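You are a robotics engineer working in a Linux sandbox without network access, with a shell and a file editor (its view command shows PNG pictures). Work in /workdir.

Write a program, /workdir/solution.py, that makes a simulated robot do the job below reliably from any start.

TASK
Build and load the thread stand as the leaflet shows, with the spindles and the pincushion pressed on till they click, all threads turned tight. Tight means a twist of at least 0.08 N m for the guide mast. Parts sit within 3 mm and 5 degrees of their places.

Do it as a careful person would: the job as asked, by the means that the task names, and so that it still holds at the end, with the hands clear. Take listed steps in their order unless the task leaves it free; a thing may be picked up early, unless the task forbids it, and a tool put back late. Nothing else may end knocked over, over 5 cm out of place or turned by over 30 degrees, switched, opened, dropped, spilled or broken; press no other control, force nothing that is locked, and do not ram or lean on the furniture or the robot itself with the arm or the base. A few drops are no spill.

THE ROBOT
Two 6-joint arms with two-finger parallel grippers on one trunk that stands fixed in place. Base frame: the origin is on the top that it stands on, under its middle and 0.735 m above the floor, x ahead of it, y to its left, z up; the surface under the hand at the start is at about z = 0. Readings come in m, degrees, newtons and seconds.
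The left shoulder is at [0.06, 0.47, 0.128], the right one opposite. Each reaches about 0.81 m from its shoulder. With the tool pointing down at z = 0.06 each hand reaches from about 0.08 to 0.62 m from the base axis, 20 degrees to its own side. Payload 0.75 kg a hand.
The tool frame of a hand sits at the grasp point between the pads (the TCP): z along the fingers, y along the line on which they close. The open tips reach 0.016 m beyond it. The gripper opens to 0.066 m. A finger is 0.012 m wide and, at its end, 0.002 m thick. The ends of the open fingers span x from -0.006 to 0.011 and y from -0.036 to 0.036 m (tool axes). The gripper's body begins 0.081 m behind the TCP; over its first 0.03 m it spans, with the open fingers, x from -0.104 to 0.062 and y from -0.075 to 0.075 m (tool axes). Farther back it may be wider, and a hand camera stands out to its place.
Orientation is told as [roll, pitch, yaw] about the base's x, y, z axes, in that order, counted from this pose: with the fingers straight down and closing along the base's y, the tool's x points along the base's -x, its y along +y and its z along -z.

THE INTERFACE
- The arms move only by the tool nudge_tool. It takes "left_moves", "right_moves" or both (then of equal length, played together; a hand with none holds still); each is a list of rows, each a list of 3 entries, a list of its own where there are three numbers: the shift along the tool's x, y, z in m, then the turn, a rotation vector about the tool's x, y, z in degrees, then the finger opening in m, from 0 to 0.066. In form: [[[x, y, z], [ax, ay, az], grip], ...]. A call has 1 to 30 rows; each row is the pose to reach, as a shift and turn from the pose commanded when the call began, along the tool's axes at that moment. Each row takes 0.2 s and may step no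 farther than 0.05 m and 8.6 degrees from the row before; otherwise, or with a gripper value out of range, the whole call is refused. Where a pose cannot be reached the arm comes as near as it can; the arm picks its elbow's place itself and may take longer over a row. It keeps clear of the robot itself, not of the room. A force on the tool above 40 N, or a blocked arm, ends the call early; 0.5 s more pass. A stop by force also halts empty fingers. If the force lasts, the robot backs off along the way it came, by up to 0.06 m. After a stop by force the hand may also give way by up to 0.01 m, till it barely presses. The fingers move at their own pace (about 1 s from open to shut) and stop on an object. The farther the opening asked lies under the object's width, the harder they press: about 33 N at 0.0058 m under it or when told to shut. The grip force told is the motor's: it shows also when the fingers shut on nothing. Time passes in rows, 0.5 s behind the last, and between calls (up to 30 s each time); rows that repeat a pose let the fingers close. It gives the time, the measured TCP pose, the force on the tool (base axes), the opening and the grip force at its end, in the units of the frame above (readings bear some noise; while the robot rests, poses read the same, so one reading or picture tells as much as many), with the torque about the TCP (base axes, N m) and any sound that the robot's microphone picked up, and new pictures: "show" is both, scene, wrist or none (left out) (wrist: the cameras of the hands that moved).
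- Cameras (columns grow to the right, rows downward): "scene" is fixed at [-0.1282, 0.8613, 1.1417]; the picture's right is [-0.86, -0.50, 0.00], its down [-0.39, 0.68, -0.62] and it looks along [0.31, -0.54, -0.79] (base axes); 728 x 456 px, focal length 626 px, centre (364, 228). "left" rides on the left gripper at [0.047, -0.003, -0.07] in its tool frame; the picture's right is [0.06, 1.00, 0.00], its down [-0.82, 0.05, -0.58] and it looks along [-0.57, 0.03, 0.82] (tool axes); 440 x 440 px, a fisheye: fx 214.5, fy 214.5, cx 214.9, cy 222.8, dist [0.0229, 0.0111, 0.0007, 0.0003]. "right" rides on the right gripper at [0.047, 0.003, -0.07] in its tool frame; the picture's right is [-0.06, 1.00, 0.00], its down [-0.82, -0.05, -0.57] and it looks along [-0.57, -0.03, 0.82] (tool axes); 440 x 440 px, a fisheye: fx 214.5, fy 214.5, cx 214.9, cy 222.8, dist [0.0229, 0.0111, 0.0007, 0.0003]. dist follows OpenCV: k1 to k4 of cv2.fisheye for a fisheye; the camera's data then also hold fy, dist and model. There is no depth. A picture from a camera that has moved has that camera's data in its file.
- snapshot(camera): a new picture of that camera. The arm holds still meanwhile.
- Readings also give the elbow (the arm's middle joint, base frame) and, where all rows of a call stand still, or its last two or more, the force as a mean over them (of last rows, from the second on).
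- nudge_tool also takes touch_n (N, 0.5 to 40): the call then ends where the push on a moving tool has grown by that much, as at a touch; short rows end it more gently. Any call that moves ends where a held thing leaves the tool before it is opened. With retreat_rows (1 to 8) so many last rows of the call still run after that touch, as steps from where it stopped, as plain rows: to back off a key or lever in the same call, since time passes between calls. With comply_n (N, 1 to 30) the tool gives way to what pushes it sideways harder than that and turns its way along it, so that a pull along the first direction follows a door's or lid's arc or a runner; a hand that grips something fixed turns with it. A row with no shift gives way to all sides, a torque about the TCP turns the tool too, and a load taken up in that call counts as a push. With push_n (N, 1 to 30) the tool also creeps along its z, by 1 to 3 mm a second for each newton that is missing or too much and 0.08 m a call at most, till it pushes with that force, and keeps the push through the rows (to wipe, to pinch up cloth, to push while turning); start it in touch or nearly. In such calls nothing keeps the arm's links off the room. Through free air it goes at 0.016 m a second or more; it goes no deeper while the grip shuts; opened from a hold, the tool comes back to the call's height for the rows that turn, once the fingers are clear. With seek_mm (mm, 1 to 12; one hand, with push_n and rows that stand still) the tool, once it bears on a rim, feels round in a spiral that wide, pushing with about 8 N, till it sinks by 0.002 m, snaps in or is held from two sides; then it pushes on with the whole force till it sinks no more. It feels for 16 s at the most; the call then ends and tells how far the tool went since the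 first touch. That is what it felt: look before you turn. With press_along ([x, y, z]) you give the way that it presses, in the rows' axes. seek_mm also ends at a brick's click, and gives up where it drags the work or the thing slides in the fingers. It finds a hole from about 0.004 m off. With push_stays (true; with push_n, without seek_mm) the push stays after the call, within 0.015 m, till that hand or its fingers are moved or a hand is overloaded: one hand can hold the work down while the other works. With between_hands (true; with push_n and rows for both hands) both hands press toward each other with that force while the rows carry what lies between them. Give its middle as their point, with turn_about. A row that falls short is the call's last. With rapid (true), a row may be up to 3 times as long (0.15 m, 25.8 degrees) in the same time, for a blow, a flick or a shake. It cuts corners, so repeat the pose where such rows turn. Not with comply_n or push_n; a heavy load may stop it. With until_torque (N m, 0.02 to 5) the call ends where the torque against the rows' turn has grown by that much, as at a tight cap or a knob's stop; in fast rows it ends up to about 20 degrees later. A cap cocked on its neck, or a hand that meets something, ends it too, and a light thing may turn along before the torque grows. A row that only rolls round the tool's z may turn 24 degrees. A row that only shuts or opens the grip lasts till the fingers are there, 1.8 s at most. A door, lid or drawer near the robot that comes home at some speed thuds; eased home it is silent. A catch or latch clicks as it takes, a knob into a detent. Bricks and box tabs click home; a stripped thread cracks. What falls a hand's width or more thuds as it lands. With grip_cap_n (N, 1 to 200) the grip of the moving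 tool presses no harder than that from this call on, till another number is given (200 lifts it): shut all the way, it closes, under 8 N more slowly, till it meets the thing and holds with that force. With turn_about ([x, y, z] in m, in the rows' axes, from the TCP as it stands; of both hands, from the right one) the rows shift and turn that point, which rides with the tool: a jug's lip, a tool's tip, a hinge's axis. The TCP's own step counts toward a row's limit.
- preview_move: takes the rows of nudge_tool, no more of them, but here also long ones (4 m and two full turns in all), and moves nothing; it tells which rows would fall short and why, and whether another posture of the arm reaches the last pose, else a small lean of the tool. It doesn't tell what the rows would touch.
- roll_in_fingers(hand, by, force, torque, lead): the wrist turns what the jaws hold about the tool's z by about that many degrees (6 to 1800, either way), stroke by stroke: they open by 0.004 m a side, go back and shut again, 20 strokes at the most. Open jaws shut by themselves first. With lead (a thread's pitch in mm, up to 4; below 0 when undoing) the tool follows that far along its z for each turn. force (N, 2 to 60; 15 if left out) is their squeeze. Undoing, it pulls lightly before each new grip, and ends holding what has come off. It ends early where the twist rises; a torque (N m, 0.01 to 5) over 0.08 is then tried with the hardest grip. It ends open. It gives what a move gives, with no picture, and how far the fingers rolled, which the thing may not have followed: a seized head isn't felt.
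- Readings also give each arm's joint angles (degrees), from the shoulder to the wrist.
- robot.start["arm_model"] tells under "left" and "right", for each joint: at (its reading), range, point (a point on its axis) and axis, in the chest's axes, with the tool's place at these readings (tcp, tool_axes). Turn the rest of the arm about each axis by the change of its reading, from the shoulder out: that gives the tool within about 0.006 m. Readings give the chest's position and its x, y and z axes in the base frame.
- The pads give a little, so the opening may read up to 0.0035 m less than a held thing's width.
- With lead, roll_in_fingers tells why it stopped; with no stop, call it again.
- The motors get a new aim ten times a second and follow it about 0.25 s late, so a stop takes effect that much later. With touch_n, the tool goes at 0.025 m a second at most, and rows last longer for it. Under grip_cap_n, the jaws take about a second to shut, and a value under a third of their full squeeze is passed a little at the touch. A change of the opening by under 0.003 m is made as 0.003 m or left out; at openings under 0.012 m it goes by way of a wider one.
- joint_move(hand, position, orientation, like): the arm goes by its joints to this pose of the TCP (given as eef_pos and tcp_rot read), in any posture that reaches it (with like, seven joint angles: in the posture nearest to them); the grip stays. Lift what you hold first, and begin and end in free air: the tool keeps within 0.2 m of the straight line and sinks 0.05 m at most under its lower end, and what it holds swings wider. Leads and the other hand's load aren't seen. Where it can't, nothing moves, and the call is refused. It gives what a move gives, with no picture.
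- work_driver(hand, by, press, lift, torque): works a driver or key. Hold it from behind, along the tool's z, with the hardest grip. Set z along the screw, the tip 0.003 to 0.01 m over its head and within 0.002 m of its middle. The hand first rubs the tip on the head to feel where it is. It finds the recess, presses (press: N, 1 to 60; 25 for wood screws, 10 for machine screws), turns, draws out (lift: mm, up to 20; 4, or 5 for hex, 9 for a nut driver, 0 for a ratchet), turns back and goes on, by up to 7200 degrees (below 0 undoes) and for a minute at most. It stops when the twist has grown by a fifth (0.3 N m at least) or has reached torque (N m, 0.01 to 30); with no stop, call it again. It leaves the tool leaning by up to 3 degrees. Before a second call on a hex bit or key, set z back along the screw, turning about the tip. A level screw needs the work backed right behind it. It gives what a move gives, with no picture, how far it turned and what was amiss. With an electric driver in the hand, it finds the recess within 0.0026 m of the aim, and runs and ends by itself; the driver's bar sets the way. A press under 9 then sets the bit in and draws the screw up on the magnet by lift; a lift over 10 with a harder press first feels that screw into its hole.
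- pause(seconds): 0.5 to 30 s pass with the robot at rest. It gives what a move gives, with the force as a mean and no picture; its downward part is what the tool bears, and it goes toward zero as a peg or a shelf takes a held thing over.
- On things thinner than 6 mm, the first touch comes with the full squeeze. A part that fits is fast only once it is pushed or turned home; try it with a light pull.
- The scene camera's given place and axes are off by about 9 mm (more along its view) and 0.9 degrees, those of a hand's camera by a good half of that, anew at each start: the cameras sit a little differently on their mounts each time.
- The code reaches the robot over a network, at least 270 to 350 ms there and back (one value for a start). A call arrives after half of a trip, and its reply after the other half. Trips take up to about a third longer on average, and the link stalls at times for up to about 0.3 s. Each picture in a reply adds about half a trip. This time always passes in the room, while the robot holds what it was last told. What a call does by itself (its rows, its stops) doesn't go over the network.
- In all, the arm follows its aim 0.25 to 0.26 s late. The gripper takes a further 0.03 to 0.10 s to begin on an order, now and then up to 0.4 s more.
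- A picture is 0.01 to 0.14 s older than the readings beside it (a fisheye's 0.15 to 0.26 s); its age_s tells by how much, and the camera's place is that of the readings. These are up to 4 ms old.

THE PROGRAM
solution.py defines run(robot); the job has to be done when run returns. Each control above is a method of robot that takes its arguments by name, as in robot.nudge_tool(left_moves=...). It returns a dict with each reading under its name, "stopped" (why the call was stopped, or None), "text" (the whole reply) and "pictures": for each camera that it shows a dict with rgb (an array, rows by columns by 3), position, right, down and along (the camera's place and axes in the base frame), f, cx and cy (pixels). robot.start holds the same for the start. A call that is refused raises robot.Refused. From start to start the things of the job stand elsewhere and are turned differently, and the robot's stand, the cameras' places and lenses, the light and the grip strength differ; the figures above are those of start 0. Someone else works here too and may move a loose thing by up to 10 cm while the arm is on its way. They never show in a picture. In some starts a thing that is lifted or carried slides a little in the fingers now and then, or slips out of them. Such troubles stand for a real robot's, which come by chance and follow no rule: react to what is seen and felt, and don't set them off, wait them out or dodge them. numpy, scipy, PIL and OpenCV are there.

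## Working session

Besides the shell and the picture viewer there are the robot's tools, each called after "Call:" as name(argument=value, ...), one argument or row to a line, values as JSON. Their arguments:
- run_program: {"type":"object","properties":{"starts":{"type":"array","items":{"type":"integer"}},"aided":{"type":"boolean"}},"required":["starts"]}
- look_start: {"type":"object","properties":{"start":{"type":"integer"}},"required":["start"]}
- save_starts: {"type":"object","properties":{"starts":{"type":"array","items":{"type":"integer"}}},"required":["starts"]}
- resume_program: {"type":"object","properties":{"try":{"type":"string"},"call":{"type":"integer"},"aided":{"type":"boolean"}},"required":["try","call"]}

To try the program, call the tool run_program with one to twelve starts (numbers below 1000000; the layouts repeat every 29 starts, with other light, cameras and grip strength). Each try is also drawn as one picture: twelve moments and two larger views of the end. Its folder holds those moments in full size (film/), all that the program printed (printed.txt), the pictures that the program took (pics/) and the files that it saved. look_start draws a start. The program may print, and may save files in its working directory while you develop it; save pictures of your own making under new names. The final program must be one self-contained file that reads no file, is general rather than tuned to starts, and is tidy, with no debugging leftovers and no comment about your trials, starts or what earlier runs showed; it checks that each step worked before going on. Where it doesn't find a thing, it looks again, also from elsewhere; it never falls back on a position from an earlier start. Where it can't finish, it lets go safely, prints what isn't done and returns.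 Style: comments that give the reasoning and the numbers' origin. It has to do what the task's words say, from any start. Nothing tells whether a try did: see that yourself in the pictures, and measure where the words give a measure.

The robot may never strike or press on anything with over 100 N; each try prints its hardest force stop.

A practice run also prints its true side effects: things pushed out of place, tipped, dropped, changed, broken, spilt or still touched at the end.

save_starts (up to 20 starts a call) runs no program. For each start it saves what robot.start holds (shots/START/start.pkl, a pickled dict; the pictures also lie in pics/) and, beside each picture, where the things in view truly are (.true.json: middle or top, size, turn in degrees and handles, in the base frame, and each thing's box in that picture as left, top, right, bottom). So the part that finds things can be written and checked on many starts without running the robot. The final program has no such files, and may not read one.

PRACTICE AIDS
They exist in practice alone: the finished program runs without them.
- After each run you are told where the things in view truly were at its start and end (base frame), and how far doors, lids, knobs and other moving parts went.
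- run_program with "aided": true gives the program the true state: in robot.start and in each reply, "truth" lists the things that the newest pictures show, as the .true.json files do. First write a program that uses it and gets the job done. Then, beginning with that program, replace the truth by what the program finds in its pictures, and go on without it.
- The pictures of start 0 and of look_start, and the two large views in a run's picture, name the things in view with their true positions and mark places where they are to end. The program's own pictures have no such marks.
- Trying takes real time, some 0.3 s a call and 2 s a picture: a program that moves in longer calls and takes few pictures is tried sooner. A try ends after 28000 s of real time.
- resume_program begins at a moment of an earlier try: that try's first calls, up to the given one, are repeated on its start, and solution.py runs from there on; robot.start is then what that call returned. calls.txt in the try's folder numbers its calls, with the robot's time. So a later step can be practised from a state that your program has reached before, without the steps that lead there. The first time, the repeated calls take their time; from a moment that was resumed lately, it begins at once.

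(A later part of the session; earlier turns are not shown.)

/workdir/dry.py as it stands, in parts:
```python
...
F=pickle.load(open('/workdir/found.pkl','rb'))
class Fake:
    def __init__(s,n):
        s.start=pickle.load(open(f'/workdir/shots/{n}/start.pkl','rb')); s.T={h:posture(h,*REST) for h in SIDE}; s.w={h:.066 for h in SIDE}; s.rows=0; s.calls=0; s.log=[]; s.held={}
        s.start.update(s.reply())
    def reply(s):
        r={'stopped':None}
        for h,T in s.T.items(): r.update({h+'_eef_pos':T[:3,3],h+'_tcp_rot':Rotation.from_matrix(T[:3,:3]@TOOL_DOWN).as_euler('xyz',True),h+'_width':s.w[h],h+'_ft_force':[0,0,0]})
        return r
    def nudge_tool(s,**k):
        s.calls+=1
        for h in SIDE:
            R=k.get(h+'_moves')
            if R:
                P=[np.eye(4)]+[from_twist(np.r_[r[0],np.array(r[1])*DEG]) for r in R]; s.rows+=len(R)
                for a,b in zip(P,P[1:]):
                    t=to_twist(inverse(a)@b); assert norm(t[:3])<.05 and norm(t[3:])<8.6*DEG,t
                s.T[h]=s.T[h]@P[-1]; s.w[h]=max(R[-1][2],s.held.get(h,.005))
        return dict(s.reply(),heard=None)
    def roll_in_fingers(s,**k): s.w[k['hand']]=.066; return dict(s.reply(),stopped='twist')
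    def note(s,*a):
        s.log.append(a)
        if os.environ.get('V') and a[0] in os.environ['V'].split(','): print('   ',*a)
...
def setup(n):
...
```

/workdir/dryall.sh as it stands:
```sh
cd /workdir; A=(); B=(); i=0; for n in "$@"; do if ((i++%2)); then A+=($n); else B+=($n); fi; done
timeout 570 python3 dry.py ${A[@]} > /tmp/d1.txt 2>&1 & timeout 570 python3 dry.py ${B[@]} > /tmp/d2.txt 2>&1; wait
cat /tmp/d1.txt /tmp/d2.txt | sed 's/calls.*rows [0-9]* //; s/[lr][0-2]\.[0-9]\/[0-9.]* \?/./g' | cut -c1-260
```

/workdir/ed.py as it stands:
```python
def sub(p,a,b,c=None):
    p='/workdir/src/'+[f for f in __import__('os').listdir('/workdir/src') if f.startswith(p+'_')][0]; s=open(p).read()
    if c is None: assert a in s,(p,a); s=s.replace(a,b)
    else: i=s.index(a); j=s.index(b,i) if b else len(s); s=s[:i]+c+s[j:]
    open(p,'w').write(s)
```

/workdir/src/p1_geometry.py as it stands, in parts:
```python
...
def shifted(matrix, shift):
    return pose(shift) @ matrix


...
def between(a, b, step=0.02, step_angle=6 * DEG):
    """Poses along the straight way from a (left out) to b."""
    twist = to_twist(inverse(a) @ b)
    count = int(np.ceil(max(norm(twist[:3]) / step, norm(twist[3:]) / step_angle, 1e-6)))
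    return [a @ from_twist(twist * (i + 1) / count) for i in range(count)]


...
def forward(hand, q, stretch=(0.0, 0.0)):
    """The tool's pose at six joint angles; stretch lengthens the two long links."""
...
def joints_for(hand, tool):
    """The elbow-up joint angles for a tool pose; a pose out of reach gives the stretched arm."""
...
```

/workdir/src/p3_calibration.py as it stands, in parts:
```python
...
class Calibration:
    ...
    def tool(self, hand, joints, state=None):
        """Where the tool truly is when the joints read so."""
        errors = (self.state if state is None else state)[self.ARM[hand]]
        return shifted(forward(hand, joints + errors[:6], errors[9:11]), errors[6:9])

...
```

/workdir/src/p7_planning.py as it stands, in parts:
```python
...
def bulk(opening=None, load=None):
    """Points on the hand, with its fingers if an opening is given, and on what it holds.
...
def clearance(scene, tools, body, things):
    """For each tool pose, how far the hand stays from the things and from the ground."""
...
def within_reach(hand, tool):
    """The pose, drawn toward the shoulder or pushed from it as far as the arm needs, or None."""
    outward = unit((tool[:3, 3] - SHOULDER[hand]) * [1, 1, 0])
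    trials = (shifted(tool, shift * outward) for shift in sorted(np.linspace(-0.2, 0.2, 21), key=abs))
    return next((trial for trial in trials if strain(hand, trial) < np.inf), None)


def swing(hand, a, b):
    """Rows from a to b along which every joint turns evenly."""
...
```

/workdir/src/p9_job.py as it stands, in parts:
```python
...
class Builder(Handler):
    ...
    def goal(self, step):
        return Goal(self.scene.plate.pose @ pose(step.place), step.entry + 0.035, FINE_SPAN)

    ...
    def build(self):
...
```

```bash
cd /workdir && cat src/p4_motion.py; cat src/p5_parts.py
```

```text
# ----------------------------------------------------------------------------
# Moving the arms. All poses here are true poses; the calibration turns them
# into joint readings, and a model of the soft servos turns those into commands.
# ----------------------------------------------------------------------------
OPEN = 0.066
PAD = np.array([0.003, 0.0, 0.011])  # where the pads hold: in their middle, 5 mm from their ends
TIPS = np.array([0.003, 0.0, 0.016])
# Friction leaves a soft joint up to PLAY short of its aim in the way that it last moved.
PLAY = DEG * np.array([0.09, 0.68, 0.22, 0.04, 0.06, 0.02])
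# The servos' stiffness in N m per radian, from how far the joints give when the tool pushes.
STIFFNESS = np.array([43, 265, 227, 10, 37, 10])
MAX_ROWS = 30
# A row may step 0.05 m and 8.6 degrees; taking up the play needs the rest.
ROW_SHIFT, ROW_TURN = 0.028, 4.8 * DEG


class Arm:
    def __init__(self, rig, hand):
        self.rig, self.hand = rig, hand
        self.slack = np.zeros(6)  # how much of the play each command has taken up
        self.aim = self.sent = None  # the joints last aimed at, and the pose sent for them
        self.jitter = np.eye(4)  # by how much the latest picture put the tool off the calibration's model
        self.grip = OPEN
        self.load = None

    @property
    def joints(self):
        return joints_for(self.hand, tool_reading(self.rig.reply, self.hand))

    @property
    def tool(self):
        return self.rig.calibration.tool(self.hand, self.joints) @ self.jitter

    def joints_at(self, tool):
        return self.rig.calibration.joints(self.hand, tool @ inverse(self.jitter))

    @property
    def width(self):
        return self.rig.reply[self.hand + "_width"]

    @property
    def force(self):
        return np.array(self.rig.reply[self.hand + "_ft_force"])

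    def command(self, joints, slack):
        """The pose to ask for, for the joints to come to rest so. The arm's weight pulls the
        shoulder down by about 2.2 degrees for each m of reach, and the elbow by 0.4."""
        reach = norm((apply(forward(self.hand, joints), -0.1 * UP) - SHOULDER[self.hand])[:2])
        return forward(self.hand, joints - DEG * np.array([0, 2.2 * reach, 0.4, 0, 0, 0]) + slack)

    def anchor(self):
        """Take it that nothing pushes on the arm: what is left of the last aim is then an
        error of the model, and the next rows make up for it."""
        self.aim = self.joints
        self.sent = self.command(self.aim, self.slack)

    def _row(self, origin):
        self.sent = self.command(self.aim, self.slack)
        twist = to_twist(inverse(origin) @ self.sent)
        return [list(twist[:3]), list(twist[3:] / DEG), self.grip]

    def rows(self, path):
        """A row for each pose, with the friction's play taken up."""
        self.anchor()
        origin, rows = self.sent, []
        for tool in path:
            aim = self.joints_at(tool)
            change, self.aim = wrap(aim - self.aim), aim
            # The play is taken up faster than the joint moves, but not at once.
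            self.slack = np.clip(self.slack + 6 * change, -PLAY, PLAY)
            rows.append(self._row(origin))
        return rows

    def bear(self, force, point=PAD):
        """Aim the joints so that a point of the tool pushes straight down with this force. A plain
        move down would also push it outward, as the soft joints give way unevenly."""
        if self.sent is None:
            self.anchor()
        joints, origin, rows = self.joints, self.sent, []
        heights = [apply(forward(self.hand, joints + 1e-4 * e), point)[2] for e in [*np.eye(6), np.zeros(6)]]
        give = -force * (heights[:6] - heights[6]) / 1e-4 / STIFFNESS
        first, last = np.r_[self.aim, self.slack], np.r_[joints + give, np.clip(give, -PLAY, PLAY)]
        for both in np.linspace(first, last, 3 + int(abs(last - first).max() / DEG))[1:]:
            self.aim, self.slack = both[:6], both[6:]
            rows.append(self._row(origin))
        return self.nudge(rows[:MAX_ROWS])

    def nudge(self, rows, **options):
        reply = self.rig.call("nudge_tool", **{self.hand + "_moves": rows}, **options)
        if reply["stopped"]:
            self.sent = None
        return reply

    def follow(self, path, **options):
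        return self.rig.follow({self.hand: path}, **options)

    def line(self, goal, step=0.02, **options):
        """Move straight to a pose, step m a row, and ease in over the last rows."""
        path = between(self.tool, goal, min(step, ROW_SHIFT), ROW_TURN)
        before = path[-2] if len(path) > 1 else self.tool
        return self.follow(path[:-1] + between(before, goal, step / 2.5, ROW_TURN / 2.5), **options)

    def fine_turns(self, tool, point, shift, spin=0.0):
        """The turns of the last four joints that shift a point of the tool and spin it about the
        vertical. The first two have too much play for fine moves; the price is a slight tilt."""
        joints = self.joints_at(tool)
        here, *near = (forward(self.hand, joints + 1e-4 * e) for e in [np.zeros(6), *np.eye(6)[2:]])
        effects = [np.r_[apply(there, point) - apply(here, point), yaw_of(there @ inverse(here))] for there in near]
        return np.r_[0, 0, 1e-4 * np.linalg.solve(np.transpose(effects), np.r_[shift, spin])]

    def poised(self, tool, point, height):
        """The pose from which creeping down by this height ends in the given one."""
        joints = self.joints_at(tool) + self.fine_turns(tool, point, height * UP)
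        return self.rig.calibration.tool(self.hand, joints) @ self.jitter

    def creep(self, point, shift, spin=0.0):
        """A step of a millimetre or so. Any longer move ends about a millimetre off, at random."""
        if self.sent is None:
            self.anchor()
        turns = self.fine_turns(self.tool, point, shift, spin)
        self.aim, self.slack = self.aim + turns, np.clip(self.slack + 4 * turns, -PLAY, PLAY) * [0, 0, 1, 1, 1, 1]
        return self.nudge([self._row(self.sent)])["stopped"]

    def miss(self, goal, point=(0, 0, 0)):
        """From where a point of the tool is to where it would be at the goal."""
        return apply(goal, point) - apply(self.tool, point)

    def hold_still(self, rows=1, **options):
        return self.nudge([[[0, 0, 0], [0, 0, 0], self.grip]] * rows, **options)

    def roll(self, angle, sink=0.0, step=23 * DEG, **options):
        """Turn the last joint alone, clockwise as the camera looks, and sink along its axis."""
        count = int(np.ceil(abs(angle) / step)) or 1
        self.sent = None
        return self.nudge([[[0, 0, sink * part], [0, 0, angle / DEG * part], self.grip]
                           for part in np.arange(1, count + 1) / count], **options)

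    def roll_to(self, end):
        """The roll that brings the last joint to this angle from its middle."""
        return end + SIDE[self.hand] * self.joints[5]

    def set_grip(self, opening, **options):
        self.grip = float(np.clip(opening, 0, OPEN))
        return self.hold_still(**options)


class Rig:
    """The robot, its calibration and its latest readings."""

    def __init__(self, robot):
        self.robot, self.reply = robot, dict(robot.start)
        self.calibration = Calibration(robot.start)
        self.arms = {hand: Arm(self, hand) for hand in SIDE}
        self.white = {hand: np.ones(3) for hand in SIDE}  # what grey looks like to each camera

    def call(self, name, **arguments):
        try:
            reply = getattr(self.robot, name)(**arguments)
        except self.robot.Refused as refusal:
            raise Trouble(f"the robot refused a move: {refusal}") from refusal
        self.reply.update(reply)
        return reply

    def follow(self, paths, **options):
        """Move one hand or both along poses; gives the reason if the robot stopped on the way."""
        for first in range(0, min(map(len, paths.values())), MAX_ROWS):
            moves = {hand + "_moves": self.arms[hand].rows(path[first:first + MAX_ROWS])
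                     for hand, path in paths.items()}
            stopped = self.call("nudge_tool", **moves, **options)["stopped"]
            if stopped:
                for hand in paths:
                    self.arms[hand].sent = None
                return stopped
        return None

    def look(self, hand):
        picture = self.robot.snapshot(camera=hand)["pictures"][hand]
        view = View(hand, picture, self.arms[hand].width, self.calibration.mount[hand])
        view.white = self.white[hand]
        self.calibration.locate(view)
        return view




# ----------------------------------------------------------------------------
# The parts: their looks, their bulk and where to grip them. Sizes are in mm,
# measured in rectified pictures; a part's origin is the middle of its foot.
# ----------------------------------------------------------------------------
class Solid:
    """An upright cylinder (one half-width) or a box (two) between two heights, in mm."""

    def __init__(self, half, bottom, top, x=0, y=0):
        self.centre = MM * np.array([x, y, (bottom + top) / 2])
        self.half = MM * np.r_[half, (top - bottom) / 2]

    def distance(self, points):
        local = points - self.centre
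        if len(self.half) == 2:
            local = np.stack([np.hypot(local[..., 0], local[..., 1]), local[..., 2]], -1)
        beyond = abs(local) - self.half
        return np.sqrt((np.maximum(beyond, 0) ** 2).sum(-1)) + np.minimum(beyond.max(-1), 0)

    def points(self, spacing):
        """Points on the surface, at most this far apart."""
        ticks = [np.linspace(-h, h, int(np.ceil(2 * h / spacing)) + 1) for h in self.half]
        if len(self.half) == 2:
            count = max(8, int(2 * np.pi * self.half[0] / spacing))
            return np.vstack([ring_edge(self.centre + z * UP, self.half[0], DARKER, count)[:, :3]
                              for z in ticks[1]])
        grid = np.array(list(itertools.product(*ticks)))
        return self.centre + grid[(abs(grid) > self.half - 1e-9).any(1)]


# tone: (red - green) + i (blue - yellow) over the brightness, and how far its hue varies.
# look: the weights of red, green and blue whose sum rises from this colour to grey.
Colour = namedtuple("Colour", "tone spread look")
BLUE = Colour(-0.12 + 0.88j, 16 * DEG, (0.7, 0.35, -0.85, 0))
BEIGE = Colour(0.07 - 0.22j, 25 * DEG, (-0.9, 0, 0.9, 0))
PINK = Colour(0.9 - 0.03j, 14 * DEG, (-0.45, 0.8, -0.2, 0))
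RED = Colour(1.12 - 0.5j, 11 * DEG, (-0.8, 0.2, 0.6, 0))
WOOD = Colour(0.22 - 0.40j, 25 * DEG, (-0.8, 0, 0.8, 0))
THREADS = {"blue": BLUE, "beige": BEIGE, "pink": PINK}  # the leaflet's order, toward the peg


class Kind:
    """grip: the height at which the pads hold it; width: what the opening then reads;
    rests: the tilts in degrees, other than upright, at which it can lie; round: whether
    it is the same from all sides."""

    def __init__(self, name, outline, solids, colours=(), grip=0, width=0, rests=()):
        self.name, self.outline, self.solids, self.colours = name, outline, solids, colours
        self.grip, self.width, self.rests = MM * grip, MM * width, DEG * np.array(rests)
        self.points = np.vstack([solid.points(0.008) for solid in solids])
        self.middle = self.points[:, 2].max() / 2 * UP
        self.radius = np.hypot(*self.points[:, :2].T).max()
        self.round = all(len(solid.half) == 2 for solid in solids)
        # For colours to be looked up, a round part needs points on its end faces too.
        inner = [self.points * [part, part, 1] for part in ((1, 0.65) if self.round else (1,))]
        self.skin = np.vstack([points[abs(self.distance(points)) < MM] for points in inner])

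    def distance(self, points):
        return np.min([solid.distance(points) for solid in self.solids], 0)


def block(half, height, holes=()):
    """The outline of a wooden block with holes (x, radius) along its middle."""
    rings = [ring_edge(MM * np.array([x, 0, height]), MM * radius, DARKER, int(3 * radius)) for x, radius in holes]
    return lambda eye: np.vstack([slab_edges(eye, MM * np.array(half), 0, MM * height,
                                             WOOD.look, WOOD.look, 0.005), *rings])


def cone(colour):
    """The outline of a cone of thread on its white flange, and of the white tube that stands out of it."""
    thread = Round([(22, 5), (17.9, 61), (9.8, 64.5)], colour.look, [(25, 0.5, BRIGHTER)])
    tube = Round([(9.8, 64.5), (9.8, 69.7)], -np.array(colour.look), [(7.35, 69.7, DARKER)], spacing=2)
    return lambda eye: np.vstack([thread.outline(eye), tube.outline(eye)])


MAST = Kind("mast",
            Round([(6.9, 0), (6.9, 134.6), (5.5, 136), (3.9, 136), (3.9, 147.8), (2.4, 149.3)], ANY_SHADE,
                  [(5.5, 136, ANY_SHADE), (2.4, 149.3, ANY_SHADE)], spacing=1.3).outline,
            [Solid(7, 0, 136), Solid(3.9, 136, 149)], (), 82, 12.5, [90])
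SPINDLE = Kind("spindle",
               Round([(3.8, 0), (3.8, 89), (2.8, 90)], ANY_SHADE, [(2.8, 90, ANY_SHADE)], spacing=0.8).outline,
               [Solid(3.8, 0, 90)], (), 38, 6.6, [90])
RODS = (MAST, SPINDLE)
HOLDER = Kind("cone holder",
              Round([(18, 0), (18, 3.5), (11.8, 3.5), (8.3, 29.8)], BRIGHTER,
                    [(4.4, 29.8, DARKER), (8.3, 29.8, ANY_SHADE)], spacing=2).outline,
              [Solid(18, 0, 4), Solid(11.5, 4, 16), Solid(10, 16, 30)], (), 18, 19.5, [107, 180])
CUSHION = Kind("pincushion",
               Round([(15.1, 0), (15.1, 10), (14, 10)]
                     + [(16.5 * np.cos(angle), 16.5 + 12 * np.sin(angle)) for angle in np.linspace(-0.3, 1.4, 7)],
                     RED.look, [(4, 0, DARKER), (15.1, 0, WOOD.look)]).outline,
               [Solid(15.1, 0, 11), Solid(16.5, 11, 23), Solid(11, 23, 28)], (WOOD, RED), 17, 32, [83, 180])
CONES = [Kind(name + " cone", cone(colour),
              [Solid(25, 0, 5), Solid(22, 5, 35), Solid(20, 35, 63), Solid(10, 63, 70)],
              (colour,), 45, 36, [97]) for name, colour in THREADS.items()]
BOBBINS = [Kind(name + " bobbin", Round([(12.6, 0), (12.6, 11)], colour.look, [(2.9, 11, DARKER)]).outline,
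                [Solid(12.6, 0, 11)], (colour,), 8, 24.1, [90]) for name, colour in THREADS.items()]
BAR = Kind("guide bar", block((122, 10), 9, [(-110, 4.6), (-68, 2.3), (0, 2.3), (68, 2.3), (110, 4.6)]), [Solid((122, 10), 0, 9)], (WOOD,), 6.5, 19)
RACK = Kind("rack", block((114, 30), 24), [Solid((114, 30), 0, 24)], (WOOD,))
RACK_SLOTS = [(MAST, -0.09), (SPINDLE, -0.045), (SPINDLE, 0.0), (SPINDLE, 0.045), (MAST, 0.09)]
RACK_FLOOR = 0.004  # the height at which the masts and spindles stand in the rack
PLATE = Kind("base", plate_outline,
             [Solid(PLATE_HALF / MM, 0, 14), Solid(4, 14, 23, *PEG[:2] / MM),
              *[Solid(3, 14, 23, *stud[:2] / MM) for stud in STUDS],
              *[Solid(2.5, 14, 30, *pin[:2] / MM) for pin in PINS]])
# The leaflet's easel, from the middle of its foot up its slope, and the robot's own post and feet.
EASEL = Kind("easel", None, [Solid((215, 15), -10, 305, 0, 15)])
POST = Kind("post", None, [Solid(65, 0, 600)])
FOOT = Kind("arm's foot", None, [Solid(112, 0, 50)])
# The hand in the tool's frame, from the task's figures and pictures of one hand by the other:
# the fingers' rail, the motor, the fisheye, the second camera, the wrist and, roughly, the fingers.
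HAND = Kind("hand", None, [Solid((22, 76), -108, -72), Solid((32, 30), -200, -108, -3), Solid((20, 11), -93, -70, 42),
                           Solid((35, 23), -135, -82, -70), Solid((45, 45), -230, -135), Solid((25, 45), -72, 16)])


class Thing:
    def __init__(self, kind, where):
        self.kind, self.pose = kind, where
        self.carrier = self.seat = None  # the plate or the rack, and its pose on that
        self.in_hand = self.doubt = None  # while it is held: its pose in the tool's frame, and the covariance

    @property
    def middle(self):
        return apply(self.pose, self.kind.middle)

    @property
    def points(self):
        return apply(self.pose, self.kind.points)

    @property
    def tilt(self):
        return angle_between(self.pose[:3, 2], UP)

    def distance(self, points):
        return self.kind.distance(apply(inverse(self.pose), points))
```

```bash
cd /workdir && python3 - <<'E'
from ed import sub
sub('p7','''    if shoulder * DEG < SHOULDER_LIMIT[hand] or not 22 < pitch < 119 or abs(spin) > 165 or abs(roll) > 100:
        return np.inf''','''    # With the forearm rolled by 90 degrees, the last four joints can't move the tool along its axis.
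    if shoulder * DEG < SHOULDER_LIMIT[hand] or not 22 < pitch < 119 or abs(spin) > 165 or abs(roll) > 68:
        return np.inf''')
E
cat > /tmp/d13.py <<'E'
import sys; sys.path.insert(0,'/workdir')
from dry import *
import dev
old=dev.route
def r2(scene,arm,goal,things):
    try: return old(scene,arm,goal,things)
    except Trouble:
        body=bulk(max(arm.grip,arm.width),arm.load)
        print('start',arm.tool[:3,3]/MM,arm.tool[:3,2],joints_for(arm.hand,arm.tool)/DEG,'goal',goal[:3,3]/MM,goal[:3,2],joints_for(arm.hand,goal)/DEG,clearance(scene,[arm.tool,goal],body,things))
        for h in np.arange(.1,.42,.035):
            t=[within_reach(arm.hand,shifted(e,[0,0,max(0,h-e[2,3])])) for e in (arm.tool,goal)]
            if any(x is None for x in t): print(h,[x is None for x in t]); continue
            print('%.2f'%h,t[0][:3,3]/MM,t[1][:3,3]/MM,[clearance(scene,p,body,things).min()/MM for p in (between(arm.tool,t[0],.02),between(goal,t[1],.02),swing(arm.hand,*t))],[(th.kind.name,round(clearance(scene,swing(arm.hand,*t),body,[th]).min()/MM)) for th in things if clearance(scene,swing(arm.hand,*t),body,[th]).min()<.005])
        raise
dev.route=r2
b=setup(13)
try: b.build(); print('ok')
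except RuntimeError: print([a for a in b.robot.log if a[0] in('fetch','aside')][-3:])
E
python3 /tmp/d13.py
```

```text
start [ 406.2  -329.79  135.5 ] [-0.63  0.12 -0.77] [ 13.76  28.46  75.9   16.89 112.05  25.95] goal [280.82 101.98 191.5 ] [ 0.49  0.41 -0.77] [  75.96   30.66   61.4   -26.81   56.81 -135.47] [0.04 0.03]
0.10 [ 406.2  -329.79  135.5 ] [280.82 101.98 191.5 ] [np.float64(40.0), np.float64(28.03200471675424), np.float64(-7.001401111961919)] [('mast', -7)]
0.14 [ 406.2  -329.79  135.5 ] [280.82 101.98 191.5 ] [np.float64(40.0), np.float64(28.03200471675424), np.float64(-7.001401111961919)] [('mast', -7)]
0.17 [ 406.2  -329.79  170.  ] [280.82 101.98 191.5 ] [np.float64(40.0), np.float64(28.03200471675424), np.float64(-6.929537273870853)] [('mast', -7)]
0.21 [ 350.58 -352.31  205.  ] [280.82 101.98 205.  ] [np.float64(40.0), np.float64(28.032004716754248), np.float64(-7.996996747773127)] [('mast', -8)]
0.24000000000000002 [True, False]
0.275 [True, False]
0.31000000000000005 [True, False]
0.34500000000000003 [True, False]
0.38 [True, False]
0.41500000000000004 [True, False]
pink cone: the right hand has no free way
[('fetch', 'blue cone', 'left', '0.3/0.0'), ('fetch', 'beige cone', 'left', '1.4/0.0'), ('fetch', 'pink cone', 'right', '1.9/0.1')]
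```

```bash
cd /workdir && python3 - <<'E'
from ed import sub
sub('p7','''def swing(hand, a, b):
    """Rows from a to b along which every joint turns evenly."""
    first, last = joints_for(hand, a), joints_for(hand, b)
    rough = [forward(hand, q) for q in np.linspace(first, last, 9)]
''','''def swing(hand, a, b, arch):
    """Rows from a to b along which every joint turns evenly, but for the forearm, which rises by arch on the way."""
    first, last = joints_for(hand, a), joints_for(hand, b)

    def poses(count):
        return [forward(hand, first + part * (last - first) - arch * np.sin(np.pi * part) * np.eye(6)[2])
                for part in np.linspace(0, 1, count)]

    rough = poses(9)
''')
sub('p7','''    return [forward(hand, q) for q in np.linspace(first, last, int(count) + 2)[1:-1]] + [b]
''','''    return poses(int(count) + 2)[1:-1] + [b]
''')
sub('p7','''    for shifts in ([(0, 0)], slanted):
''','''    for shifts, arch in (([(0, 0)], 0), (slanted, 0), ([(0, 0)], 15 * DEG), ([(0, 0)], 30 * DEG)):
''')
sub('p7','across = swing(arm.hand, up, over)','across = swing(arm.hand, up, over, arch)')
E
sed -i 's/^class Fake:/class Fake:\n    Refused=KeyError/' dry.py
bash dryall.sh 0 13 2 4 6 8 10 12 14 11 18 26 1 23
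```

```text
13 ok 32s |  [288. 176.] -90 ['cone', 'guid'] 0.0; aside cohol0.2 gubal1.6 blcor1.3 blbor0.9 bebor0.9 pibor0.8 | cost .............r6.1/0.3 ...
4 ok 32s |  [288. 176.] -90 ['cone', 'guid'] 0.0; aside cohol0.7 gubal1.8 blcor1.1 becor1.3 blbor1.0 bebor0.8 | cost .............r6.1/0.3 .l4.3/1.5 .
8 ok 35s |  [264. 160.] -90 ['cone', 'cone', 'guid'] 0.0; aside cohol0.7 cohol1.3 gubal1.5 blcor1.4 becor1.5 blbor0.9 bebor1.0 pibor1.6 | cost ..........r4.0/0.0 ...r5.1/0.3 ...
12 ok 35s |  [288. 176.] -105 ['cone', 'guid'] 0.0; aside cohol0.9 gubal1.1 blcor1.4 becor1.1 blbor0.8 bebor0.9 pibor0.9 | cost .............r7.8/0.3 ...
11 ok 46s |  [300. 176.] -60 ['cone', 'guid'] 0.1; aside cohol0.8 gubal1.2 pir2.4 pil0.7 blcor1.3 becor0.9 blbor0.5 bebor0.6 pibor0.8 | cost ..........r3.8/0.0 ..l6.1/0.3 .r4.6/0.3 .r5.6/1.4 ..
26 ok 30s |  [312. 144.] -15 ['guid'] 0.2; aside gubal1.4 pir2.4 | cost ..l3.2/0.3 ..........r3.0/0.3 r3.9/1.4 .
23 ok 36s |  [264. 112.] 90 ['guid'] 0.0; aside gubal1.6 pir1.4 picor3.2 blbor1.5 bebor1.5 pibor1.4 | cost ..l3.5/0.0 .........l4.1/0.0 .r3.7/0.5 ..l6.7/1.2 l3.5/1.2 .
0 ok 40s |  [276. 128.] 90 ['cone', 'cone'] 0.0; aside cohol1.0 cohol0.8 pir3.0 becor1.8 picor1.6 blbor0.9 bebor1.0 pibor1.1 | cost ..........r3.7/0.0 .l4.0/0.0 .l5.1/0.4 ..l3.6/1.2 .
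2 ok 35s |  [324. 144.] 90 ['guid'] 0.0; aside gubal1.5 pir0.8 blcor1.2 becor1.2 picor1.4 blbor0.8 bebor1.1 pibor0.9 | cost ..l5.7/0.0 .......r3.7/0.1 ...l6.3/0.7 ....
6 ok 43s |  [324. 144.] 90 ['guid'] 0.0; aside gubal1.4 pir2.4 pil0.7 becor2.1 picor2.0 blbor1.0 bebor0.8 pibor0.9 | cost .........r3.0/0.1 l3.5/0.0 ..r7.1/0.7 .l6.3/0.3 ...
10 ok 36s |  [264. 160.] -90 ['cone', 'guid'] 0.0; aside cohol1.2 gubal1.5 blcor2.3 becor1.4 blbor1.0 bebor1.0 pibor0.7 | cost ..........r4.6/0.0 ...r5.1/0.3 .l4.6/1.4 ..
14 ok 40s |  [264. 160.] -90 ['cone', 'cone', 'guid'] 0.0; aside cohol0.3 cohol1.3 gubal0.9 blcor1.1 becor1.6 blbor0.7 bebor0.9 pibor0.9 | cost .........l4.7/0.0 .r4.7/0.0 ..l6.2/0.4 .r5.1/0.3 ...
18 ok 44s |  [288. 176.] -90 ['guid'] 0.0; aside gubal1.8 pir2.4 pil0.5 blcor1.2 becor1.2 blbor0.9 bebor0.7 pibor0.8 | cost ..l3.2/0.0 ..........r6.1/0.3 ...
1 ok 32s |  [300.  96.] 75 ['guid', 'pinc'] 0.1; aside gubal1.4 pir0.9 picor4.8 bebor1.2 pibor1.1 | cost .............r5.5/0.4 .l3.3/1.5 .
```

```bash
cd /workdir && cp -r src bak/src_run031 && df -h /workdir | tail -1 && du -sh runs
```

```text
/dev/vda        252G  5.2G   76G   7% /
2.4G	runs
```

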